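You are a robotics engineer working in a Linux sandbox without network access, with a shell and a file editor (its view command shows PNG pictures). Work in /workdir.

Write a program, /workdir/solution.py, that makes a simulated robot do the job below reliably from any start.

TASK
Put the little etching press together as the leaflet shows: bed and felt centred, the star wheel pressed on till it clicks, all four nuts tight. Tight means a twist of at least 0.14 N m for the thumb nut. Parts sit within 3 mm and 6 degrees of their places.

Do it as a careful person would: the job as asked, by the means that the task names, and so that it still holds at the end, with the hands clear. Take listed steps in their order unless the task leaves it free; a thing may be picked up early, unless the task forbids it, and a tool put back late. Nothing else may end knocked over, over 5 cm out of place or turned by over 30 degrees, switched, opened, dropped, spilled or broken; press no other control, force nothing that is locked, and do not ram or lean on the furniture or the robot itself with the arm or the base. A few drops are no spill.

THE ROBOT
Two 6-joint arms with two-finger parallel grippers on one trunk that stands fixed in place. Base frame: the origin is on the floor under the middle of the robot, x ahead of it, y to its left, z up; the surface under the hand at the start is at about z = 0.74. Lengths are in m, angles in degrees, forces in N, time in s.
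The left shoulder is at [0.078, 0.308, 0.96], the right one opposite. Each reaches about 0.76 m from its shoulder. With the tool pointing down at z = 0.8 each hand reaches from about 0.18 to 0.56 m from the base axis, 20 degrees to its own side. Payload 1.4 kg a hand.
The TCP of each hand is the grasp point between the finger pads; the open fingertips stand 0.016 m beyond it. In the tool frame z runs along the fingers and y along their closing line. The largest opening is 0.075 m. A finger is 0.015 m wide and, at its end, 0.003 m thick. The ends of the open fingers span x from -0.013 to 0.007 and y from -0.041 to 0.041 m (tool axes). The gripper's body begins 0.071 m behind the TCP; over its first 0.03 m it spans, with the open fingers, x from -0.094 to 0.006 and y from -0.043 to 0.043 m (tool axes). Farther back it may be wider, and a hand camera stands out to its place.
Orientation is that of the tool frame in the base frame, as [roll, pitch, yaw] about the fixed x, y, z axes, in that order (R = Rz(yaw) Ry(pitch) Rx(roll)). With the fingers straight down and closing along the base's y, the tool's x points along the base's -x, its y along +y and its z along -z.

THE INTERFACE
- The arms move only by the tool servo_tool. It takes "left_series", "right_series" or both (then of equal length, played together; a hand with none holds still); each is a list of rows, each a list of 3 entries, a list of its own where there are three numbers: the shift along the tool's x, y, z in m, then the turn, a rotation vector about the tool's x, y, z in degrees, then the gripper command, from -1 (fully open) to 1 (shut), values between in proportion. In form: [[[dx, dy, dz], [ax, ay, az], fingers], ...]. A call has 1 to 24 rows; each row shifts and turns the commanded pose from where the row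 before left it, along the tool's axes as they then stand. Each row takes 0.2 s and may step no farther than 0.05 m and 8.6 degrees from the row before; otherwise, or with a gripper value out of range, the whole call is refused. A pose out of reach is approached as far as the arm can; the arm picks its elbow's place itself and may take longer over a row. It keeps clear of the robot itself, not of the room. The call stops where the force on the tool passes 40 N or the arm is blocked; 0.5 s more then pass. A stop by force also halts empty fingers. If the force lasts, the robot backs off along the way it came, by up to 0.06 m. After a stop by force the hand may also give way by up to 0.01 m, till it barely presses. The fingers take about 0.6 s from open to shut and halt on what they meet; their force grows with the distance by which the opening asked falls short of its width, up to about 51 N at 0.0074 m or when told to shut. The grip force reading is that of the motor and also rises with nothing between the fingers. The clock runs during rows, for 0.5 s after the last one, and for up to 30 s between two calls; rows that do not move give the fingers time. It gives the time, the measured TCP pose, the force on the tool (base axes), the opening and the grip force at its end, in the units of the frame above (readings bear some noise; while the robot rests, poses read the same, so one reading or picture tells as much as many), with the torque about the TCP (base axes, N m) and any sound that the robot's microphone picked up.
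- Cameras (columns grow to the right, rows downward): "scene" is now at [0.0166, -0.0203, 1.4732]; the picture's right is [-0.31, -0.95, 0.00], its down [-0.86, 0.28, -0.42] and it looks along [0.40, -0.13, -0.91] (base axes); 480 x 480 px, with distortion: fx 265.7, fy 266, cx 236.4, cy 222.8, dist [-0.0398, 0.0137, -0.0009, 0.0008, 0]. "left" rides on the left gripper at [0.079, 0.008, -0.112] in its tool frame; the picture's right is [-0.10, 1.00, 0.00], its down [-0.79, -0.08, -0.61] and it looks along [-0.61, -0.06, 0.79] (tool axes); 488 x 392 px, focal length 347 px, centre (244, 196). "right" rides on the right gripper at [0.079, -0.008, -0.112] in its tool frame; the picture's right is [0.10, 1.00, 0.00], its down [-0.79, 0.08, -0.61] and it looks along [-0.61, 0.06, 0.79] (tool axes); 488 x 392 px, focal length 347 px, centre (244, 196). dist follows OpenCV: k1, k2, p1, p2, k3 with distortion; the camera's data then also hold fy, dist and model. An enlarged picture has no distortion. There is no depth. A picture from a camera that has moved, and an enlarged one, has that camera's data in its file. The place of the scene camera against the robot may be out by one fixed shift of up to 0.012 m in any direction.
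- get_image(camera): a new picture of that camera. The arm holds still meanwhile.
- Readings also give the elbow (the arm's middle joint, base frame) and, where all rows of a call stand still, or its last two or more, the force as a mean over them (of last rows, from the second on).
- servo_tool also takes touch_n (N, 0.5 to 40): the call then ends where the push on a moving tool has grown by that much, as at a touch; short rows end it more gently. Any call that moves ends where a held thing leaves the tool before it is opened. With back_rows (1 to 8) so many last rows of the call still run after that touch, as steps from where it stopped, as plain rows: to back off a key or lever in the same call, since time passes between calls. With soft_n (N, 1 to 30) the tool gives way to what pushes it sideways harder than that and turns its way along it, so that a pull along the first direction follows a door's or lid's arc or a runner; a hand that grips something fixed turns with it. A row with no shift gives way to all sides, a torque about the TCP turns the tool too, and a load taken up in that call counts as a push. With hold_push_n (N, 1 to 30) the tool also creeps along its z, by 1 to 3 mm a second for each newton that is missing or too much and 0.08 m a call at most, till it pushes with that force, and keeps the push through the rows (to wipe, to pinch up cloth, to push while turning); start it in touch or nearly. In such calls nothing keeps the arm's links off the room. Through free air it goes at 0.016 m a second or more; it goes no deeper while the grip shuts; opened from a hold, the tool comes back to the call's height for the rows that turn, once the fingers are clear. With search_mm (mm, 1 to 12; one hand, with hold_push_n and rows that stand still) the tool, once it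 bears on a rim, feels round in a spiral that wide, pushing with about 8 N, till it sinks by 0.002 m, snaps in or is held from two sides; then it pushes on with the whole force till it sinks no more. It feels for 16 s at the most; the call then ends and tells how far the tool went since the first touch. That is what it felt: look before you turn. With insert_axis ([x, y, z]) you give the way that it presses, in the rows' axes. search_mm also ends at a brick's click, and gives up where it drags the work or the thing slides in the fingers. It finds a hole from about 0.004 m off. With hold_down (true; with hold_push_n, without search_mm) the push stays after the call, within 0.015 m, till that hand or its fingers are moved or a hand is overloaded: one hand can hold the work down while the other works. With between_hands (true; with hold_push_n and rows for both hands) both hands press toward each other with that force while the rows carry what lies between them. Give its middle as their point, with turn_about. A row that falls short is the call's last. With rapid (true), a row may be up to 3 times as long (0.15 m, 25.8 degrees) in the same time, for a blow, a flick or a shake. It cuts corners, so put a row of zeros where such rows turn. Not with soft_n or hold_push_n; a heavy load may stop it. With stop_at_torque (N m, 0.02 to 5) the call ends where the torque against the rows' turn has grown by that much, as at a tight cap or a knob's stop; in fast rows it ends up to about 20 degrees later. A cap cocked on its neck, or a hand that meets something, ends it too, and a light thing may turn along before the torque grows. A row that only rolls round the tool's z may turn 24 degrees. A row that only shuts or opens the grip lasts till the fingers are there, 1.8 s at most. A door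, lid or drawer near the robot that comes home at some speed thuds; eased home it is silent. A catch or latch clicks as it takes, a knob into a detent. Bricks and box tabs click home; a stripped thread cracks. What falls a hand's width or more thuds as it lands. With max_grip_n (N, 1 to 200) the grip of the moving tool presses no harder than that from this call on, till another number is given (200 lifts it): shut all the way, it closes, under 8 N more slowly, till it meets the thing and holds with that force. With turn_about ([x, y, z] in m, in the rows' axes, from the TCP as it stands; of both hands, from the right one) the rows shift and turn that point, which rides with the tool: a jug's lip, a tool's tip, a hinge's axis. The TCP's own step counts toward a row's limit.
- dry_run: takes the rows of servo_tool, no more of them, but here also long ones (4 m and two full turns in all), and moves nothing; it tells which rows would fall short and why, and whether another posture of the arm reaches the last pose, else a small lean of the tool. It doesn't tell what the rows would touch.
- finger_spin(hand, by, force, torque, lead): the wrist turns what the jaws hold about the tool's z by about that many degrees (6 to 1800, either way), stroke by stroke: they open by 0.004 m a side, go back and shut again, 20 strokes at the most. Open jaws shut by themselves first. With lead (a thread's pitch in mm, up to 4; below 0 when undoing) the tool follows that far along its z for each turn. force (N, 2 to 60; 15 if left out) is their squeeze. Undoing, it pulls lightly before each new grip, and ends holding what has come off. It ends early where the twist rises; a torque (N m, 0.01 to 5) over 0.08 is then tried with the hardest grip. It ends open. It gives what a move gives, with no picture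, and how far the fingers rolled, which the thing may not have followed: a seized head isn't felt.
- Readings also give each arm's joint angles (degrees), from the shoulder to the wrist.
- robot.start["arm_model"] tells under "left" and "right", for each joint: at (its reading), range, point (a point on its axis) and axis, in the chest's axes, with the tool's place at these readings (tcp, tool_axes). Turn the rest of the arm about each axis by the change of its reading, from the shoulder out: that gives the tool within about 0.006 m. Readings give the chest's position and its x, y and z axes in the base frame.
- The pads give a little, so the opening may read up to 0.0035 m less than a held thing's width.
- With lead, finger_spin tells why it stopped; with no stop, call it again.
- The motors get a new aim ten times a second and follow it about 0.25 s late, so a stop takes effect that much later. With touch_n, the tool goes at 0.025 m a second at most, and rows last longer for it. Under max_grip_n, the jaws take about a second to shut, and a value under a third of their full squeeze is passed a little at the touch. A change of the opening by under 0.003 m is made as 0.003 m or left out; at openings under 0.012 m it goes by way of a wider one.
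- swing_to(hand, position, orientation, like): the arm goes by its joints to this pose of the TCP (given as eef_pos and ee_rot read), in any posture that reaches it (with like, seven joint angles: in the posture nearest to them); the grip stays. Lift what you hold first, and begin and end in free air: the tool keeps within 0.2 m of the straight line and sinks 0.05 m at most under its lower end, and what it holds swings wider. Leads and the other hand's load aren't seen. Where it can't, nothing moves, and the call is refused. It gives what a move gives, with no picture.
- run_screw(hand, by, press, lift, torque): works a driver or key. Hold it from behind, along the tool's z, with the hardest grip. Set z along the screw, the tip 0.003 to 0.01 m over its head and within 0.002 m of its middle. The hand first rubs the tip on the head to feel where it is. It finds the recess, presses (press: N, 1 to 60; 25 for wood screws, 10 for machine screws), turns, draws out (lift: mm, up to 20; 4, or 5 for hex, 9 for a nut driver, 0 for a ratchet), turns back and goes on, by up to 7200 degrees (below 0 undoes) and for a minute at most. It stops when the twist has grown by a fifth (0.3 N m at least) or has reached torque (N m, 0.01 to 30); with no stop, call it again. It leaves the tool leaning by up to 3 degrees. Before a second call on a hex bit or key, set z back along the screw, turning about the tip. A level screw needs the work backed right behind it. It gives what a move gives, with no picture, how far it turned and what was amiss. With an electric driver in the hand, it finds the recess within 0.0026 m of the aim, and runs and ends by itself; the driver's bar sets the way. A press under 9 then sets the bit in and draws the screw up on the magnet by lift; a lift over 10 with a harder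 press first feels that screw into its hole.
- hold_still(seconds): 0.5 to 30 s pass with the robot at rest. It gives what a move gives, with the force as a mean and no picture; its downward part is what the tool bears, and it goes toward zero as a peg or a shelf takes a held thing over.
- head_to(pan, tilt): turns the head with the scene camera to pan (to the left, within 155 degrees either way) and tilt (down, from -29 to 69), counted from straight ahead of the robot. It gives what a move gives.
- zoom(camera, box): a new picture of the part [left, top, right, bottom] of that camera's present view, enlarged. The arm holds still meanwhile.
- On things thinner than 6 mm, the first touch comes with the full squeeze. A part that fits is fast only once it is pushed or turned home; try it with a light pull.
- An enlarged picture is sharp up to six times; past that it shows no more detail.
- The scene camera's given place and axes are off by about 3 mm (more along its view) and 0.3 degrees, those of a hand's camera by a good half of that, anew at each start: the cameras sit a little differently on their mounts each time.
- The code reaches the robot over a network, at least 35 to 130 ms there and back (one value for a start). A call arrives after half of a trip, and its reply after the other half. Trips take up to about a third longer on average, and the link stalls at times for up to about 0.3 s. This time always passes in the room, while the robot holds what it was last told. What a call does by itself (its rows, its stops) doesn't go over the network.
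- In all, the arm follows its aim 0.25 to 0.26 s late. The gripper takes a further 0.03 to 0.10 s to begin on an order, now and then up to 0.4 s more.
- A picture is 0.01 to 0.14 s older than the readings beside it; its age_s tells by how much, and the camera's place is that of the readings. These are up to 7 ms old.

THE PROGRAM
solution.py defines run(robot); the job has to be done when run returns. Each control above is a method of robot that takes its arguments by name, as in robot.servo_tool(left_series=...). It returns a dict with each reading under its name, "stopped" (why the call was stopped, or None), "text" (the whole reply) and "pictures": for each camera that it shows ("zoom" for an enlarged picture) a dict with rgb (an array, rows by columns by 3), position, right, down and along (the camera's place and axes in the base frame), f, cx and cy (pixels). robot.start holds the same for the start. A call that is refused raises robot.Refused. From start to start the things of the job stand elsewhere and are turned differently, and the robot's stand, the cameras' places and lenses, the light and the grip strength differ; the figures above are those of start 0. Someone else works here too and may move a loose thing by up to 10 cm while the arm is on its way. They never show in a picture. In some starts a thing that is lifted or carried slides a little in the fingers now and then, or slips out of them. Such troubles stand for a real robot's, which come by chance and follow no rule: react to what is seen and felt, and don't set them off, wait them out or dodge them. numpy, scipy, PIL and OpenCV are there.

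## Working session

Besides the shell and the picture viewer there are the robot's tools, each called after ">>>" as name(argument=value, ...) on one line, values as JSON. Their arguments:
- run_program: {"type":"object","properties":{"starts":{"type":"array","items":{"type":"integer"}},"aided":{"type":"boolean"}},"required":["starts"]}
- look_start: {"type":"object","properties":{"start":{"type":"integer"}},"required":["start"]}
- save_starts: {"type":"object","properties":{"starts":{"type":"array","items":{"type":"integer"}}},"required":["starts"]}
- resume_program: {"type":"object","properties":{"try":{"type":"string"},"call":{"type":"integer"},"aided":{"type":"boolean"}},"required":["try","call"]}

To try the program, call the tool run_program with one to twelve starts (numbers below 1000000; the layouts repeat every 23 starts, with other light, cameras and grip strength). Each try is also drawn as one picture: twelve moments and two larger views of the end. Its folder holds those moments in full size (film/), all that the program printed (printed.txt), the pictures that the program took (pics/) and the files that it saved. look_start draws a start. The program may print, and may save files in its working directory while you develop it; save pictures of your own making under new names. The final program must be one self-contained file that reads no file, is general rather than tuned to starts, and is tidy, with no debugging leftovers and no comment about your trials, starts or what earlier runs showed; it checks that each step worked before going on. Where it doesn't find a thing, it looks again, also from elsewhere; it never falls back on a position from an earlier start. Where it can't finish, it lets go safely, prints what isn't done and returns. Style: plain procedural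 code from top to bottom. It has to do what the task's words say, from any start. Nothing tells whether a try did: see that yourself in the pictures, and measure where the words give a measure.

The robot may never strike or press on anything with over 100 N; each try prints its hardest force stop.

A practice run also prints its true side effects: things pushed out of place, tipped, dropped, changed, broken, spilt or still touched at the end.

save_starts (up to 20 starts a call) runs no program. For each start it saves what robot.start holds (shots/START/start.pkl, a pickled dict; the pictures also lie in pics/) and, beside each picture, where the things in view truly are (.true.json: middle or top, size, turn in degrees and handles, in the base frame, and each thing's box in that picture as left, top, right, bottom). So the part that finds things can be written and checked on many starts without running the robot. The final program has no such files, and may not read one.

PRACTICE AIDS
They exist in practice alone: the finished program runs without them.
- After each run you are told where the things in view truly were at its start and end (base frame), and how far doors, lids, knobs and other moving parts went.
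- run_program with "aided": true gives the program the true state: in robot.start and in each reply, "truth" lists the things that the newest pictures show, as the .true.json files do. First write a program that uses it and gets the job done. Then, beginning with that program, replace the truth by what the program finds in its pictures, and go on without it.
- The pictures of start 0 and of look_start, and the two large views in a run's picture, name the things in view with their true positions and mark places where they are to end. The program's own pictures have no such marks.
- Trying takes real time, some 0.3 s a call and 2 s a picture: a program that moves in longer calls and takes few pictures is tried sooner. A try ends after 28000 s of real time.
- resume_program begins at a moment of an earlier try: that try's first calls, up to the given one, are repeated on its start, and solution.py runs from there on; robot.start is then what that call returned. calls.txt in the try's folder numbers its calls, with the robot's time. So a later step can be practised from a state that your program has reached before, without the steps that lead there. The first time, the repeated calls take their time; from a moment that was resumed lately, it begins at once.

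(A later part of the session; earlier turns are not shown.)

```bash
cd /workdir && cat src/70_grasp.py src/75_skills.py
```

```text
# ---------------------------------------------------------------- choosing grasps

# How far out from its seat a part first meets the press, and how far out it may be let go.
ENTRY = dict(cheek=139, guide=13, drive=85, bed=55, felt=45, top=40, block=19, bridge=18, nut=8, wheel=13)
DROPS = dict(drive=(0, 18, 22, 26, 30, 34, 38), top=(5, 8), felt=(0, 2, 4), bed=(0, 2), block=(0, 3, 6), guide=(0, 3, 6), nut=(6.5,))
SKEWS = np.array([(0, 0), (8, 0), (-8, 0), (0, 8), (0, -8), (7, 7), (7, -7), (-7, 7), (-7, -7), (16, 0), (-16, 0)])


def sites(kind):
    """Where a part may be pinched, but for its symmetries: the middle, the closing line, the width and a cost."""
    if kind == 'base':
        return [([78, y * s, z], axis, width, 0) for s in SIGNS for z in (48, 56)
                for y, axis, width in ((35, Y, 9.8), (35, X, 17), (39, X, 17))]
    if kind == 'cheek':
        return [([22.75, 0, z], X, 32.5, 0) for z in (104, 98)] + [([18, 0, z], Y, 16, 2) for z in (100, 60)]
    if kind in ROLLERS:
        return [([0, y, 0], X, 14 if kind == 'guide' else 30, abs(y) / 10)
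                for y in dict(guide=(0, 8, 19), top=(0, 8), drive=(0, 8, -8))[kind]]
    if kind == 'wheel':
        return [([0, 0, z], unit([1, 1, 0]), 22, abs(z - 26) / 3) for z in (28, 26)]
    if kind in LAYERS:
        half = SHAPES[kind].high
        return [([x, 0, 0], Y, 2 * half[1], x / 30) for x in (0, 50, 56, 62, 75, 88) if x < half[0] - 7]
    if kind == 'bridge':
        return [([x, 0, z], Y, 16, x / 8 + z / 2) for x in (0, 12) for z in (0, 2)] + [([0, y, 0], Z, 10, 1) for y in (0, 4)]
    if kind == 'block':
        return [([x, 0, z], Y, 23, x / 4 + abs(z - 6) / 6) for x in (0, 4) for z in (9, 5, 0)] + \
            [([0, y, z], X, 20, 2) for y in (0, 9) for z in (10, 5, 0)] + [([0, 0, 0], Z, 28, 1)]
    return [([0, 0, z], turn(Z, 15)[:3, 0], 23.2, abs(z - 2) / 3) for z in (2, 4)]


@functools.cache
def grasps(kind):
    """The poses of the tool in a part's frame with which it can be held, with their depths, widths and costs."""
    found = []
    for centre, axis, width, cost in sites(kind):
        a = across(axis)[0]
        around = frame(np.array(centre, float), a, axis, np.cross(a, axis)) @ turn(Y, np.arange(0, 360, 10))
        around = np.concatenate([around, around @ turn(Z, 180)])
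        around = around[around[:, 2, 2] < 0] if kind in ROLLERS else around
        for depth, shallowness in ((15, 6), (12, 1.2), (8, 0), (2, 0.2)):
            tools = around @ shift([0.4 * (16 - depth) - 1, 0, -depth])
            if kind in LAYERS and depth == 15:
                # By the very tips, these can be taken off a bare top even with a leaning tool.
                up = -np.sign(tools[:, 2, 2])
                lowest = (fingertips(tools, width)[..., 2] * up).min(0)
                tools = shift((up * (1.4 - SHAPES[kind].high[2] - lowest).clip(0))[:, None] * Z) @ tools
            free = apart(gripper_shape(round(width + 6)), tools, SHAPES[kind], np.eye(4), 3) > 1.8
            found += [(tool, depth, width, cost + shallowness) for tool in tools[free]]
    return Record(**dict(zip(('poses', 'depths', 'widths', 'costs'), map(np.array, zip(*found)))))


def symmetries(kind, fine=False):
    """All turns of a part that leave it as it is; with fine, all after which it sits in its seat just as well."""
    if kind in ROLLERS:
        spins = turn(Y, np.arange(0, 360, 10))
        return spins if kind == 'drive' else np.concatenate([spins, turn(Z, 180) @ spins])
    if kind == 'nut' or kind == 'wheel' and fine:
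        return turn(Z, np.arange(0, 360, 15 if fine else 30))
    return twins(kind, np.eye(4), None)


def way_out(kind):
    """The direction in which a part comes off the press, in the base's frame."""
    return -Y if kind == 'wheel' else Z


def reach_cost(arm, tools, moves=()):
    """A cost for tool poses (infinite if they are out of reach) that also have to be reached after the moves."""
    lean = angle_between(tools[..., :3, 2], -Z)
    margin = np.zeros(lean.shape)
    near = lean < 80
    for move in [0 * Z, *moves]:
        if near.any():
            now = leeway(arm, shift(np.broadcast_to(move, lean.shape + (3,))[near]) @ tools[near])
            margin[near] = np.where(margin[near] > 0, np.minimum(margin[near], now), now)
            near = margin > 2
    cost = 0.03 * (16 - margin).clip(0) ** 2 + 0.4 * (7 - margin).clip(0) ** 2 + (lean / 35) ** 2
    return np.where(near, cost, np.inf)


def room_cost(tools, widths, things, moves):
    """A cost for how near the open gripper comes to things at these poses and after the moves."""
    cost = np.zeros(len(tools))
    for width in np.unique(widths.round()):
        some = np.flatnonzero(widths.round() == width)
        shape = gripper_shape(int(min(width + 7, WIDEST)))
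        room = clearance(shape, tools[some], things, 7)
        for move in moves:
            free = room > 1
            room[free] = np.minimum(room[free], clearance(shape, shift(move) @ tools[some[free]], things, 7))
        cost[some] = np.where(room > 1, 0.25 * (7 - room) ** 2, np.inf)
    return cost


def fingertips(tools, widths):
    """The corners of the open fingers' ends."""
    return np.stack([spot(tools, [x, 0, 16]) + s * (np.asarray(widths)[..., None] / 2 + 5) * tools[..., :3, 1]
                     for x in (-5, 7) for s in SIGNS])


def ground_cost(tools, widths):
    """A cost for how near the gripper comes to the ground, and its fingertips to where they have met something unseen."""
    tips = fingertips(tools, widths)
    floor = ground(tips)
    bulges = tools[..., 2, :] @ np.array([[x, s * y, z, 1] for x, y, z in BULGES for s in SIGNS]).T
    room = np.minimum((tips[..., 2] - floor).min(0), bulges.min(-1) - floor.min(0))
    bumps = sum(3 * np.exp(-(norm(tips - bump) / 9) ** 2).sum(0) for bump in world.bumps)
    return np.where(room > 0.8, 0.25 * (7 - room).clip(0) ** 2 + bumps, np.inf)


def cheapest(costs, count):
    """The indices of so many of the least finite costs."""
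    order = np.argsort(costs, axis=None, kind='stable')[:count]
    return order[np.isfinite(costs.flat[order])]


def picks(arm, part, T, costs, enough=12):
    """The best ways to take a part that lies at T, with these costs for its grasps; skewed ones if need be."""
    options, things, found = grasps(part.kind), obstacles(arm, [part]), []
    T = max(T, grounded(part.shape, T), key=lambda pose: pose[2, 3]) if part.on is None else T
    usable = np.flatnonzero(np.isfinite(costs))
    pivots = shift(options.depths[usable, None] * Z)
    for skews in (SKEWS[:1], SKEWS[1:] if part.kind not in ROLLERS + ('base', 'cheek') else SKEWS[:0]):
        if not len(usable) or not len(skews) or found and min(pick.own for pick in found) < 9:
            break
        square = symmetries(part.kind)[:, None] @ options.poses[usable]
        holds = square @ pivots @ turn(np.c_[skews[:, 0], 0 * skews[:, 0], skews[:, 1]])[:, None, None] @ inverse(pivots)
        skew, _, which = np.indices(holds.shape[:3]).reshape(3, -1)
        holds, square = holds.reshape(-1, 4, 4), np.broadcast_to(square, holds.shape).reshape(-1, 4, 4)
        widths = options.widths[usable[which]] + norm(skews[skew]) / 2
        own = reach_cost(arm, T @ holds, [30 * Z]) + norm(skews[skew]) / 3
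        own[options.depths[usable[which]] + widths / 2 * np.sin(np.abs(skews[skew, 0]) * RAD) > 15.5] = np.inf
        rough = own + costs[usable[which]] + ground_cost(T @ holds, widths)
        count = len(found)
        for batch in np.array_split(cheapest(rough, 1200), 12):
            room = room_cost(T @ holds[batch], widths[batch], things, [15 * Z, 35 * Z])
            for i, extra in zip(batch, room):
                if extra < np.inf and apart(gripper_shape(round(widths[i] + 6)), shift(np.arange(0, 91, 6)[:, None] * Z)
                                            @ T @ holds[i], part.shape, T, 3).min() > 0.8:
                    found.append(Record(cost=own[i] + costs[usable[which[i]]] + extra, own=own[i] + extra, arm=arm,
                                        index=usable[which[i]], hold=holds[i], square=square[i], span=widths[i],
                                        width=options.widths[usable[which[i]]]))
            if len(found) >= count + enough:
                break
    return sorted(found, key=lambda pick: pick.cost)


def entry_cost(kind, tools, widths, things, out):
    """The costs of the room that the gripper has on its way to these poses at a seat, and the heights to let go at."""
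    costs, drops = np.full(len(tools), np.inf), np.zeros(len(tools))
    todo = np.arange(len(tools))
    for drop in DROPS.get(kind, [0]):
        moves = [(ENTRY[kind] + 15 - drop) * share * out for share in (0.3, 0.65, 1)]
        cost = room_cost(shift(drop * out) @ tools[todo], widths[todo], things, moves) + drop / 3
        better = cost < costs[todo]
        costs[todo[better]], drops[todo[better]] = cost[better], drop
        todo = todo[costs[todo] > drop / 3 + 2]
    return costs, drops


@functools.cache
def ways(kind, number):
    """The poses of the tool in the base's frame that bring a part to a seat, with their grasps and costs."""
    B, options = shift((TABLE + FEET) * Z), grasps(kind)
    order = list(SEATS)
    things = [(SHAPES['base'], B), (make_shape([box(-400, 400, -400, 400, 0, BOARD + 6)], 400), shift(TABLE * Z))]
    things += [(SWEPT_WHEEL if other_kind == 'wheel' else SHAPES[other_kind], B @ seat)
               for other_kind in order[:order.index(kind) + 1] for i, seat in enumerate(SEATS[other_kind])
               if (other_kind, i) != (kind, number)]
    tools = (SEATS[kind][number] @ symmetries(kind, True))[:, None] @ options.poses
    steep = tools[..., 2, 2] < -dict(nut=0.76, wheel=0.4).get(kind, 0.55)
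    tools, index = tools[steep], np.nonzero(steep)[1]
    costs = entry_cost(kind, B @ tools, options.widths[index], things, way_out(kind))[0]
    good = np.isfinite(costs)
    return Record(tools=tools[good], index=index[good], costs=costs[good])


def about_rod(tools, angle):
    """Poses of the tool at a nut, in the base's frame, turned clockwise about the nut's rod."""
    rods = shift(np.sign(spot(tools)) * [*RODS[0], 0])
    return rods @ turn(Z, -np.asarray(angle)) @ inverse(rods) @ tools


def push_lead(arm, u, B):
    """By how many degrees for each newton the joints' aims have to lead, to push the wheel along its shaft."""
    hub, way = spot(B, spot(SEATS['wheel'][0])), B[..., :3, 1]
    torques = [(np.cross(hub - spot(T), way) * (T[..., :3, :3] @ axis)).sum(-1) for T, axis in zip(links(arm, u), JOINT_AXES)]
    return np.stack(torques, -1) / 1000 / STIFFNESS


def work_cost(arm, kind, B, tools, stroke=60):
    """A cost for reaching these poses of the tool at a seat, with the base at B, and for pushing or turning there."""
    out = (B[..., :3, :3] @ way_out(kind)) * (ENTRY[kind] + 20)
    if kind == 'nut':
        return sum(reach_cost(arm, B @ about_rod(tools, stroke * share), [out]) for share in (0, 0.5, 1))
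    costs = reach_cost(arm, B @ tools, [out])
    near = np.isfinite(costs)
    if kind == 'wheel' and near.any():
        u = solve(arm, (B @ tools)[near])
        lead = 32 * push_lead(arm, u, np.broadcast_to(B, near.shape + (4, 4))[near])
        costs[near] += (norm(lead) / 10) ** 2 + (3 - leeway(arm, forward(arm, u + lead))).clip(0)
        bracing = zip(np.moveaxis(brace_costs(other(arm), B), -1, 0), crowding(tools))
        costs += functools.reduce(np.minimum, (reach + crowd for reach, crowd in bracing), 35)
    return costs


def seat_costs(arm, kind, number, B):
    """For each grasp, the cost of taking a part to a seat with it."""
    way, costs = ways(kind, number), np.full(len(grasps(kind).costs), np.inf)
    np.minimum.at(costs, way.index, way.costs + work_cost(arm, kind, B, way.tools))
    return costs + grasps(kind).costs


def seat_plan(arm, part, number, hold, width):
    """The best turn in its seat for a part that is held so, and the height to let go at; or None."""
    B, seats = where(world.base), SEATS[part.kind][number] @ symmetries(part.kind, True)
    costs = work_cost(arm, part.kind, B, seats @ hold)
    near = cheapest(costs, 40)
    room, drops = entry_cost(part.kind, B @ seats[near] @ hold, np.full(len(near), width), obstacles(arm, [part]),
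                             B[:3, :3] @ way_out(part.kind))
    for i in cheapest(costs[near] + room, 1):
        return Record(number=number, seat=seats[near[i]], drop=drops[i], cost=costs[near[i]] + room[i])


def direct_picks(part, number, T):
    """The ways to take a part from the pose T straight to a seat, the best first."""
    found = [pick for arm in world.arms for pick in picks(arm, part, T, seat_costs(arm, part.kind, number, where(world.base)))]
    return sorted(found, key=lambda pick: pick.cost)


@functools.cache
def braces():
    """The poses of the tool, in the base's frame, whose shut fingers hold the press down by a cheek; and their costs."""
    B = shift((TABLE + FEET) * Z)
    x, y, against, aside, heading = np.array(list(itertools.product(
        (-15.5, 15.5), (-38, 38), (-15, 0, 15, 30), (-25, -12, 0, 12, 25), range(0, 360, 45)))).T
    tools = (shift(np.c_[x, y, 124 + 0 * x]) @ turn(X, -against) @ turn(Y, aside) @ pointing(heading)
             @ shift([-1, 0, -16]))
    things = [(SHAPES['base'], B)] + [(SHAPES['cheek'], B @ seat) for seat in SEATS['cheek']]
    costs = room_cost(B @ shift(8 * Z) @ tools, np.full(len(tools), -7), things, [20 * Z, 45 * Z]) / 2
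    costs += (against / 25) ** 2 + (aside / 17) ** 2 + 2 * (against < 0)
    return Record(tools=tools[costs < 6], costs=costs[costs < 6])


def crowding(tools):
    """For each brace and each of these poses of the hand at the wheel, a cost for how near the two hands come."""
    centres, radii = np.array([[90, 0, -128], [-40, 0, -80], [-44, 0, -170], [0, 0, -25]]), np.array([32, 60, 50, 28])
    ways_across = apply(braces().tools, centres)[:, None, :, None] - apply(tools, centres)[:, None]
    return (25 - (norm(ways_across) - radii - radii[:, None]).min((2, 3))).clip(0) ** 2 / 60


def brace_costs(arm, B):
    """For each brace, the cost of reaching it with the base at B."""
    return reach_cost(arm, B[..., None, :, :] @ braces().tools, [40 * Z]) + braces().costs


# ---------------------------------------------------------------- taking and letting go

SQUEEZE = dict(felt=6, nut=25)


def lifted(T, height):
    return shift(height * Z) @ T


def use(arm):
    """Get the other arm out of the way."""
    if not other(arm).load:
        park(other(arm))


def hover_above(arm, tool, opening, least=20):
    """The lowest pose so far over a pose of the tool that it, and what it holds, keeps well clear of everything."""
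    heights = np.arange(0, 186, 5)
    poses, things = lifted(tool, heights[:, None]), obstacles(arm)
    room = clearance(gripper_shape(round(opening)), poses, things, 12)
    if arm.load:
        room = np.minimum(room, clearance(arm.load.shape, poses @ arm.load.T, things, 12))
    margins = leeway(arm, poses)
    in_reach = np.minimum.accumulate(margins) > min(1, margins[0] - 1)
    return poses[np.where(in_reach, room + 10 * heights.clip(max=least), -np.inf).argmax()]


def opening_for(arm, tool, width):
    """How wide to open at a pose of the tool, so as to be about as far from the part as from what is next to it."""
    openings = np.minimum(width + np.array([6, 8, 11, 14, 18]), WIDEST).round().astype(int)
    things = obstacles(arm)
    rooms = [min(apart(gripper_shape(w), tool[None], shape, T, 9)[0] for shape, T in things) for w in openings]
    return openings[np.argmax(rooms)]


def note_bump(pick):
    """Remember where the fingertips were when a grasp failed."""
    world.bumps += list(fingertips(pick.arm.tool, pick.span).reshape(2, 2, 3).mean(0))


def reach_for(part, pick):
    """Bring the open fingers round a part; False if it is not where it was expected."""
    arm, planned = pick.arm, where(part)

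    def target():
        return (where(part) if part is world.base else nearest_twin(part.kind, where(part), planned)) @ pick.hold

    use(arm)
    opening = opening_for(arm, target(), pick.span)
    set_fingers(arm, opening)
    travel(arm, hover_above(arm, target(), opening))
    if part is not world.base:
        loosen(part, six((2, 1), (1, 2)))
    if not look(arm.camera, [part]):
        part.found = part.seated
        search(zoom(arm.camera, np.zeros(2), arm.camera.size), [part], 0.66)
        world.phantoms.append(spot(planned))
        return False
    if not alike(part.kind, where(part), planned, 14, 12) or leeway(arm, target()) < 0:
        return False
    poses = shift(np.arange(8, spot(arm.tool)[2] - spot(target())[2] + 9, 2.)[:, None] * Z) @ target()
    room = clearance(gripper_shape(round(pick.width - 4)), poses, [(part.shape, where(part))], 5)
    over = 8 + 2 * (np.flatnonzero(room < 4).max(initial=-1) + 1)
    run_up = plan_run_up(arm, target(), Z)
    slide(arm, lifted(target(), over + 14))
    arrive(arm, lifted(target(), over + 4), run_up)
    look(arm.camera, [part])
    for _ in range(3):
        if arrive(arm, lifted(target(), over - 2), run_up) < 1:
            break
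    if feel_toward(arm, target(), 3):
        note_bump(pick)
        slide(arm, lifted(arm.tool, over))
        loosen(part, six((3, 1), (2, 5)))
        return False
    steer(arm, target(), 1.8, 1)
    pick.closing = (target() @ inverse(pick.hold) @ pick.square)[:3, 1]
    pick.middle = spot(target() @ inverse(pick.hold) @ pick.square, PINCH)
    return True


def grip(part, pick):
    """Take hold of a part; False if that did not work."""
    arm = pick.arm
    if not reach_for(part, pick):
        return False
    opening = arm.opening
    set_fingers(arm, 0, max_grip_n=SQUEEZE.get(part.kind, 200))
    if not -7 < arm.opening - pick.width < 3:
        note_bump(pick)
        set_fingers(arm, opening)
        slide(arm, hover_above(arm, arm.tool, opening))
        loosen(part, six((5, 1), (3, 10)))
        return False
    attach(part, arm)
    arm.load, arm.width, arm.gripped = part, pick.width, arm.opening
    if part is not world.base:
        middle = spot(inverse(arm.tool), pick.middle)
        part.T = shift(middle * [1, 0, 1]) @ turn(swing(arm.tool[:3, :3].T @ pick.closing, Y)) @ shift(-middle) @ part.T
    loosen(part, np.array([0.8, 1.2, 0.8, 2, 2, 2]))
    return True


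def let_go(arm, onto, spare=8):
    """Open the fingers a little; the part stays on the base or (None) in the room."""
    relax(arm)
    part, arm.load = arm.load, None
    attach(part, onto)
    loosen(part, six(1.5, 2))
    set_fingers(arm, min(arm.width + spare, WIDEST))


def withdraw(arm):
    """Take a hand up until it is well clear; empty fingers first go back along themselves where that is freer."""
    steps = np.arange(3, 31, 3)[:, None]
    up, back = (room_along(arm, solve(arm, shift(steps * way) @ arm.tool), 3, False).min() for way in (Z, -arm.tool[:3, 2]))
    if back > up + 1 and not arm.load:
        slide(arm, arm.tool @ shift(-25 * Z), 8)
    slide(arm, hover_above(arm, arm.tool, arm.opening, 30), 6 if arm.load else 8)


def take(part, pick):
    """Grip a part, lift it and see how it sits in the fingers; False if that did not work."""
    if not grip(part, pick):
        return False
    part.source = where(part)
    withdraw(pick.arm)
    unsettle(pick.arm)
    look(pick.arm.camera, [part])
    return True


def put_down(arm, T):
    """Set the load down on the table or a board, at about the pose T."""
    part = arm.load
    travel(arm, lifted(T, 25) @ inverse(part.T))
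    look(arm.camera, [part])
    T = nearest_twin(part.kind, T, where(part))
    slide(arm, lifted(T, 8) @ inverse(part.T))
    feel_toward(arm, lifted(T, -4) @ inverse(part.T), 2)
    let_go(arm, None)
    withdraw(arm)
    rest = lying(part.kind, fallen(part, where(part)))[0]
    racked = part.kind in RACKED and spot(where(part))[2] > spot(rest)[2] + 5 and over_board(rest)
    restart(part, where(part) if racked else rest, six((4, 2 if racked else 0.5), (2, 6)))
    part.found = bool(look(arm.camera, [part]))


def shunned_by_base():
    """The room round the base, as shapes and poses, in which nothing is to be put down."""
    return [(make_shape([box(-135, 135, -125, 85, 0, 150)], 50), where(world.base))]


def set_aside(part, shunned, B, most=np.inf):
    """Try to move a loose part to a free place from which it can best be taken to the base at B.

    False if there is no way to do so that costs less than most.
    """
    places = free_places(part, shunned)
    if not len(places):
        return False
    onward = onward_costs(part, places, B)
    best = Record(cost=most, pick=None)
    for pick in detour_picks(part, places, onward)[:16]:
        plan = place_plan(pick.arm, part, pick.square, pick.width, places, onward) if pick.cost < best.cost - 3 else None
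        if plan and max(pick.cost, pick.own + plan.cost) < best.cost:
            best = Record(cost=max(pick.cost, pick.own + plan.cost), pick=pick)
    if best.pick and take(part, best.pick):
        put_away(best.pick.arm, places, onward)
    return bool(best.pick)


def put_away(arm, places, onward):
    """Put the load down at the best of the places, or else where it came from."""
    plan = place_plan(arm, arm.load, inverse(arm.load.T), arm.width, places, onward)
    put_down(arm, plan.T if plan else arm.load.source)


def stow(arm):
    """Put the load down where it can best be taken up again."""
    places = free_places(arm.load, shunned_by_base())
    if not len(places):
        return put_down(arm, arm.load.source)
    put_away(arm, places, onward_costs(arm.load, places, where(world.base)))


def loose_parts():
    return [part for part in world.parts[1:] if part.found and part.on is None]


def take_costs(part, places):
    """The cost of reaching a part at each of the places, whatever lies around it."""
    index = np.arange(len(grasps(part.kind).costs))
    return np.min([lying_costs(arm, part.kind, places, index).min(1) for arm in world.arms], axis=0)


def hooks(part, shoving):
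    """Ways to swing an end of a long, flat part nearer with the shut fingers behind it, in the part's frame.

    Unless shoving is allowed, it may only just brush other parts.
    """
    T, half, found = where(part), part.shape.high, []
    up = np.sign(T[2, 2])
    depth = min(6.5, spot(T)[2] + half[2] - ground(spot(T)[None])[0] - 1.5)
    others = [(neighbour.shape, where(neighbour)) for neighbour in world.parts if neighbour.found and neighbour is not part]
    for end, side, angle in itertools.product(SIGNS, SIGNS, (15, 25, 35, 45)):
        pivot = shift(-0.55 * end * half[0] * X)
        swings = pivot @ turn(Z, -end * side * np.linspace(0, angle, angle // 2)) @ inverse(pivot)
        after = T @ swings[-1:]
        nearer = spot(T)[0] - spot(after[0])[0]
        cost = min(onward_costs(part, after, where(world.base))[0], 20 + take_costs(part, after)[0]) + angle / 8 - nearer / 20
        brushes = sum((apart(part.shape, T @ swings, shape, A, 4) < 1).sum() for shape, A in others)
        if brushes > 2 and not shoving:
            continue
        for arm, lean, roll in itertools.product(world.arms, range(10, 51, 10), (0, 90, -90)):
            tip = [end * (half[0] - 14), side * (half[1] + 2.5 + depth * np.tan(lean * RAD)), up * (half[2] - depth)]
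            tools = swings @ shift(tip) @ turn(X, 90 - 90 * up) @ pointing(90 * side * up, lean)
            tools = tools @ shift([-3 if roll else -7, 0, -16]) @ turn(Z, roll)
            reach = reach_cost(arm, T @ tools, [25 * Z]).max()
            if nearer > 0 and reach < np.inf and clearance(gripper_shape(0), T @ tools[::2], obstacles(arm, [part])).min() > 1:
                found.append(Record(arm=arm, tools=tools, swing=swings[-1], cost=cost + brushes + reach + lean / 20 + 4 * bool(roll)))
    return found


def draw_nearer(part, shoving):
    """Try to swing a flat part that is out of reach toward the robot; False if there is no way."""
    far = part.kind in RAISED and take_costs(part, where(part)[None])[0] > 4
    hook = min(hooks(part, shoving) if far else [], key=lambda hook: hook.cost, default=None)
    if hook is None:
        return False
    arm, planned = hook.arm, where(part)
    use(arm)
    set_fingers(arm, 0, max_grip_n=15)
    travel(arm, lifted(planned @ hook.tools[0], 25))
    for height in (14, 8):
        loosen(part, six((2, 1), (1, 2)))
        part.found = bool(look(arm.camera, [part]))
        if not part.found or not alike(part.kind, where(part), planned, 14, 12):
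            return True
        T = nearest_twin(part.kind, where(part), planned)
        steer(arm, lifted(T @ hook.tools[0], height))
    feel_toward(arm, T @ hook.tools[0], 3)
    follow(arm, T @ hook.tools[1:], touch_n=14)
    withdraw(arm)
    restart(part, T @ hook.swing, six(10, 10))
    part.found = False
    return True


def shift_off(part, shunned, B, shoving=False):
    """Set a part aside, or draw it nearer where that is the better way; False if neither can be done."""
    handy = part.kind in RAISED and (set_aside(part, shunned, B, 45) or draw_nearer(part, shoving))
    return handy or set_aside(part, shunned, B)


def get_at(part, shunned, B):
    """Set a part aside; if it cannot be taken, first take away what lies next to it."""
    def distance(neighbour):
        return apart(neighbour.shape, where(neighbour)[None], part.shape, where(part), 150)[0]

    if shift_off(part, shunned, B):
        return
    around = (make_shape([rod(-60 * Z, 60 * Z, part.shape.radius + 60)], 50), shift(spot(where(part))))
    for neighbour in sorted(loose_parts(), key=distance):
        close = neighbour is not part and distance(neighbour) < (140 if part.kind in LAYERS else 70)
        if close and shift_off(neighbour, shunned + [around], B, True):
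            return
    if not draw_nearer(part, True):
        part.found = False
        world.phantoms += [spot(where(part))] * part.doubtful
        raise Trouble(f'no way to take the {part.kind}')
```

```bash
cd /workdir && cat src/85_seat.py src/90_job.py
```

```text
# ---------------------------------------------------------------- bringing parts to their seats

def true_seat(kind, seat):
    """A seat, shifted sideways as far as the parts that form it are seen to be off their own places."""
    offsets = []
    for host in mounted():
        if (kind, host.kind) == ('felt', 'bed'):
            return shift((spot(host.T) - spot(host.T).clip(-1, 1)) * X) @ seat
        if (kind, host.kind) == ('wheel', 'drive'):
            offsets.append(spot(host.T, -70 * Y) - spot(SEATS['drive'][0], -70 * Y))
        elif kind in ('drive', 'top', 'block') and host.kind == 'cheek' and spot(host.T)[1] * spot(seat)[1] > -500:
            offsets.append(spot(host.T, 112 * Z) - spot(SEATS['cheek'][host.number], 112 * Z))
    return shift(np.mean(offsets or [0 * Z], axis=0).clip(-1.5, 1.5) * (way_out(kind) == 0)) @ seat


def seat_miss(part, seat):
    """The step from where a part is to its seat, in the base's axes."""
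    T, seat = inverse(where(world.base)) @ where(part), true_seat(part.kind, seat)
    miss = between(nearest_twin(part.kind, T, seat), seat)
    if part.kind in ROLLERS + ('nut', 'wheel'):
        miss[5 if part.kind == 'nut' else 4] = 0
    return miss


def height_over(part, seat):
    return -seat_miss(part, seat)[:3] @ way_out(part.kind)


def off_line(part, seat):
    """How far a part is to the side of the line along which it goes to its seat."""
    return norm(np.cross(seat_miss(part, seat)[:3], way_out(part.kind)))


def over_seat(arm, seat, height):
    """The pose of the tool that holds its load so far out from a seat."""
    kind = arm.load.kind
    return where(world.base) @ shift(height * way_out(kind)) @ true_seat(kind, seat) @ inverse(arm.load.T)


def measure(part, seat, cameras):
    """Look at a part, its seat and the press around that; say whether the part was seen."""
    points = np.concatenate([apply(T, part.shape.corners) for T in (where(part), where(world.base) @ seat)])
    kinds = ('cheek', 'drive', 'bridge') + LAYERS * (part.kind in LAYERS)
    near = [neighbour for neighbour in mounted() if neighbour is not part and neighbour.kind in kinds]
    seen = [body for camera in cameras for body in look(camera, [world.base] + near + [part], points, 25)]
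    if world.base not in seen and world.base.last.amount > 60 and follow_base(surroundings([where(world.base)])):
        raise Trouble('the base has been moved')
    return part in seen


def best_view(arm, part):
    """A free pose of the tool from which its camera sees most of a part."""
    points, views = apply(where(part), part.shape.probes), []
    for aside, pitch in itertools.product((0, -45, 45), (-20, 5, 30)):
        try:
            tool = vantage(arm, points.mean(0), 200 + part.shape.radius, aside, pitch)
        except Trouble:
            continue
        seen = in_sight(points, spot(tool @ arm.camera.T), [(shape, T, 0.5) for shape, T in obstacles(arm, [part])])
        views.append((seen.mean() - norm(spot(tool) - points.mean(0)) / 2000, tool))
    return max(views, key=lambda view: view[0])[1] if views else None


def second_look(arm, part, seat):
    """Have an empty hand look at a part and its seat from the side; say whether the part was seen."""
    tool = best_view(arm, part)
    if tool is None:
        return False
    travel(arm, tool)
    seen = measure(part, seat, [arm.camera])
    park(arm)
    return seen


def line_up(arm, seat, aside, height):
    """Bring the load, by sight, to so far out from a seat that is moved by aside."""
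    part = arm.load
    run_up = plan_run_up(arm, arm.tool, where(world.base)[:3, :3] @ way_out(part.kind))
    arrive(arm, over_seat(arm, aside @ seat, height + 6), run_up)
    measure(part, seat, [arm.camera, world.scene])
    for attempt in range(5):
        arrive(arm, over_seat(arm, aside @ seat, height), run_up)
        if not attempt:
            measure(part, seat, [arm.camera, world.scene])
        if off_line(part, aside @ seat) < 0.6 + 0.15 * attempt and abs(height_over(part, seat) - height) < 2.5:
            return


def push_in(arm, push, **options):
    """Push the load toward its seat with a force."""
    axis = arm.tool[:3, :3].T @ where(world.base)[:3, :3] @ -way_out(arm.load.kind)
    return servo([(arm, [arm.aim] * 10)], hold_push_n=push, insert_axis=axis.tolist(), **options)


def after_contact(arm, seat):
    """See how far out from its seat the load is, now that it may have been pushed about."""
    unsettle(arm)
    loosen(arm.load, six(0.3, 0.5))
    measure(arm.load, seat, [arm.camera, world.scene])
    return height_over(arm.load, seat)


def slanted(seat, side, over, share=1.0):
    """The move that lowers the end of a roller on one side (1, -1 or 0 for neither) and shifts it so far to that side."""
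    return shift(spot(seat) + over * side * Y) @ turn(X, -6 * share * side) @ shift(-spot(seat))


def tuck_poses(arm, plan, aside, side):
    """The way of a roller into its narrow gap: low end first, then against that side so that the high end clears."""
    stages = [(-1.3, -4.5, 1), (4, -4.5, 1), (3.5, -8, 0.85), (1.5, -12, 0.3), (0, -15, 0)]
    return [over_seat(arm, aside @ slanted(plan.seat, side, over, share) @ plan.seat, max(ENTRY[arm.load.kind] + height, plan.drop))
            for over, height, share in stages]


def low_sides(arm, plan):
    """The sides on which the end of a roller can go in first, the better one first."""
    def room(side):
        tools = np.array(tuck_poses(arm, plan, np.eye(4), side))
        return min(leeway(arm, tools).min(), leeway(arm, lifted(tools[0], 18)), room_along(arm, solve(arm, tools), 9, False).min())

    return sorted((side for side in SIGNS if room(side) > 1.5), key=room, reverse=True) or [0]


def enter(arm, plan, aside, side):
    """Line the load up and bring it a short way into the press; False if it is caught there."""
    part, entry = arm.load, ENTRY[arm.load.kind]
    if part.kind not in ROLLERS:
        line_up(arm, plan.seat, aside, entry + 3.5)
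        return not feel_toward(arm, over_seat(arm, aside @ plan.seat, max(entry - 13, plan.drop or -2.5)), 1.6)
    line_up(arm, plan.seat, aside @ slanted(plan.seat, side, -1.3), entry + 6)
    creep(arm, tuck_poses(arm, plan, aside, side))
    return after_contact(arm, plan.seat) < max(entry - 9, plan.drop + 1.5) and abs(seat_miss(part, plan.seat)[3]) < 4.5


def lower(arm, plan, aside, side, searching):
    """Move the load on until it is near enough to its seat to be let go; False if it gets stuck."""
    kind, end = arm.load.kind, plan.drop or -2.5
    stuck = not enter(arm, plan, aside, side)
    if stuck and kind in ROLLERS:
        return False
    if not stuck and ENTRY[kind] - 13 > end:
        stuck = feel_toward(arm, over_seat(arm, plan.seat, end), 5, 14)
    reached = np.inf
    while (height := after_contact(arm, plan.seat)) > plan.drop + (2 if stuck else 3.5):
        if height > reached - 2:
            return False
        reached = height
        if stuck and (height > ENTRY[kind] - 5 or kind == 'block'):
            if not searching:
                return False
            push_in(arm, 8, search_mm=7)
        stuck = feel_toward(arm, over_seat(arm, plan.seat, end), 3, 14)
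    return True


def lay_true(arm, plan):
    """Lift the bed or the felt a little and lay it down anew, until it is in the middle."""
    aside = np.zeros(3)
    for count in range(5):
        if off_line(arm.load, plan.seat) < 0.8 + 0.1 * count:
            return
        seat = shift(aside) @ plan.seat
        creep(arm, [lifted(arm.tool, 7), over_seat(arm, seat, plan.drop + 9), over_seat(arm, seat, plan.drop or -0.5)])
        after_contact(arm, plan.seat)
        aside += seat_miss(arm.load, plan.seat)[:3] * [0.7, 0.5, 0]


def insert(arm, plan):
    """Bring the load into its seat, after each failure a little to another side; return the plan that worked."""
    part, entry, out = arm.load, ENTRY[arm.load.kind], way_out(arm.load.kind)
    near, far = circle(0 * Z, out, 1.3, 5)[0][[0, 2, 4, 1, 3]], circle(0 * Z, out, 2.2, 6)[0][[0, 3, 1, 4, 2, 5]]
    unseen = 0
    for attempt, aside in enumerate([0 * Z] * (1 + (part.kind in ROLLERS)) + [*near, 0 * Z, *far]):
        travel(arm, over_seat(arm, plan.seat, entry + 18))
        seen = measure(part, plan.seat, [arm.camera])
        if attempt in (1, 7) or not seen:
            seen |= second_look(other(arm), part, plan.seat)
        unseen = 0 if seen else unseen + 1
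        if unseen > 1:
            raise Trouble(f'the {part.kind} is not seen in the fingers')
        sides = low_sides(arm, plan) if part.kind in ROLLERS else [0]
        searching = attempt >= dict(wheel=1, block=2).get(part.kind, 7)
        if lower(arm, plan, shift(aside), sides[attempt % len(sides)], searching):
            if part.kind != 'nut' or start_thread(arm, plan.number):
                return plan
        slide(arm, over_seat(arm, plan.seat, entry + 10), 5)
        unsettle(arm)
        plan = seat_plan(arm, part, plan.number, inverse(part.T), arm.width)
        if not plan:
            raise Trouble(f'the {part.kind} has turned too far in the fingers')
    raise Trouble(f'the {part.kind} does not go in')


def sits(part, number):
    """Whether a part is in a seat; a nut or the wheel may still have some way to go, and a roller has end play."""
    seat = SEATS[part.kind][number]
    miss, height = seat_miss(part, seat), height_over(part, seat)
    deep = abs(height) < 2.5 or 0 < height < dict(nut=12, wheel=7).get(part.kind, 0)
    aside = norm(miss[:2] * [1, 0.6]) if part.kind in ROLLERS else off_line(part, seat)
    return deep and aside < 2.2 and norm(miss[3:]) < dict(bridge=9, nut=9, wheel=6).get(part.kind, 4)


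def unseat(part):
    attach(part, None)
    part.seated, part.number, part.twist, part.tight = False, None, 0.0, False


def release(arm, plan):
    """Let go of a part at its seat and check that it sits there."""
    part = arm.load
    let_go(arm, world.base)
    withdraw(arm)
    seat = lifted(plan.seat, ENTRY['nut'] - 0.5) if part.kind == 'nut' else plan.seat
    for again in (False, True):
        restart(part, where(world.base) @ seat, six(1.5, 2), world.base)
        part.found = second_look(arm, part, seat) if again else measure(part, seat, [arm.camera, world.scene])
        if part.found and sits(part, plan.number):
            part.seated, part.number = True, plan.number
            return
    unseat(part)
    raise Trouble(f'the {part.kind} does not sit right')


def fetch(loose, number):
    """Take one of some loose parts such that it can go to a seat; return the arm and the plan, or None for now."""
    options = [(pick, part) for part in loose for pick in direct_picks(part, number, where(part))[:6]]
    best = Record(cost=np.inf)
    for pick, part in sorted(options, key=lambda option: option[0].cost):
        plan = seat_plan(pick.arm, part, number, pick.square, pick.width) if pick.cost < best.cost - 2 else None
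        if plan and max(pick.cost, pick.own + plan.cost) < best.cost:
            best = Record(cost=max(pick.cost, pick.own + plan.cost), pick=pick, part=part)
    if best.cost == np.inf:
        return get_at(loose[0], shunned_by_base(), where(world.base))
    if take(best.part, best.pick):
        plan = seat_plan(best.pick.arm, best.part, number, inverse(best.part.T), best.pick.width)
        return (best.pick.arm, plan) if plan else stow(best.pick.arm)


def advance(kind):
    """Do the next thing that brings a part of a kind nearer to its seat."""
    find_missing()
    loose = [part for part in loose_parts() if part.kind == kind]
    if not loose:
        for part in parts_of(kind):
            part.sought = False
        world.phantoms = []
        raise Trouble(f'a {kind} is not to be found')
    for part, number in itertools.product(loose, open_seats(kind)):
        if sits(part, number):
            attach(part, world.base)
            part.seated, part.number = True, number
            return
    strays = blockers(where(world.base)[None], kind == 'wheel')
    if strays and strays[0].kind != kind:
        return get_at(strays[0], shunned_by_base(), where(world.base))
    number = open_seats(kind)[0]
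    fetched = fetch(strays[:1] or loose, number)
    if fetched:
        arm, plan = fetched
        world.clicked &= kind != 'wheel'
        plan = insert(arm, plan)
        if kind in LAYERS:
            lay_true(arm, plan)
        if kind == 'wheel':
            press_home(arm, plan.seat)
        release(arm, plan)


def mount(kind):
    """Bring all parts of a kind to their seats."""
    for _ in range(5 * len(SEATS[kind]) + 5):
        if open_seats(kind):
            advance(kind)
    if open_seats(kind):
        raise Trouble(f'no headway with the {kind}')
    if kind == 'wheel' and not world.clicked:
        press_again(parts_of('wheel')[0])
        if not world.clicked:
            raise Trouble('the wheel does not click')


# ---------------------------------------------------------------- the job

def free_hands():
    """Put down what the hands hold, and take them out of the way."""
    for arm in world.arms:
        if room_along(arm, true_joints(arm)[None])[0] < 12:
            withdraw(arm)
        if arm.load:
            stow(arm)
        park(arm)


def attempt(step, *arguments, tries=6):
    """Run a step, and after each trouble free the hands and run it again; False if it never gets through."""
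    for count in range(tries):
        try:
            if count:
                free_hands()
            step(*arguments)
            return True
        except Exception as trouble:
            print('Trouble:', trouble)
    return False


def set_down(arm):
    """Lower a load that finds no better place until it bears on something, and leave it there."""
    feel_toward(arm, lifted(arm.tool, TABLE - apply(where(arm.load), arm.load.shape.corners)[:, 2].min()), 4)
    let_go(arm, None)
    withdraw(arm)


def undone():
    """What is not done, in words."""
    left = [f'a {kind} is not in its place' for kind in SEATS if open_seats(kind)]
    left += ['the wheel has not clicked'] * (not world.clicked)
    left += [f'the {kind} is not in the middle' for kind, off in zip(LAYERS, off_centre()) if norm(off) > 3]
    return left + ['a nut is not tight' for nut in parts_of('nut') if not nut.tight]


def fasten():
    """Bring the nuts down in stages, so that the bridges stay level, and tighten each of them twice over."""
    for level in (3.0, 1.7, 0.4, None, None):
        for number in range(len(RODS)):
            attempt(screw, number, level)
        if level == 3.0:
            attempt(centre_bed, 1.6, tries=3)
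    attempt(centre_bed, 2.4, tries=2)


def run(robot):
    wake(robot)
    list_parts()
    if attempt(get_ready, tries=3):
        attempt(place_base, tries=4)
        if all(attempt(mount, kind) for kind in SEATS):
            fasten()
    if not attempt(free_hands, tries=3):
        for arm in world.arms:
            if arm.load:
                attempt(set_down, arm, tries=1)
    print('Not done: ' + '; '.join(undone()) if undone() else 'The press is put together.')
```

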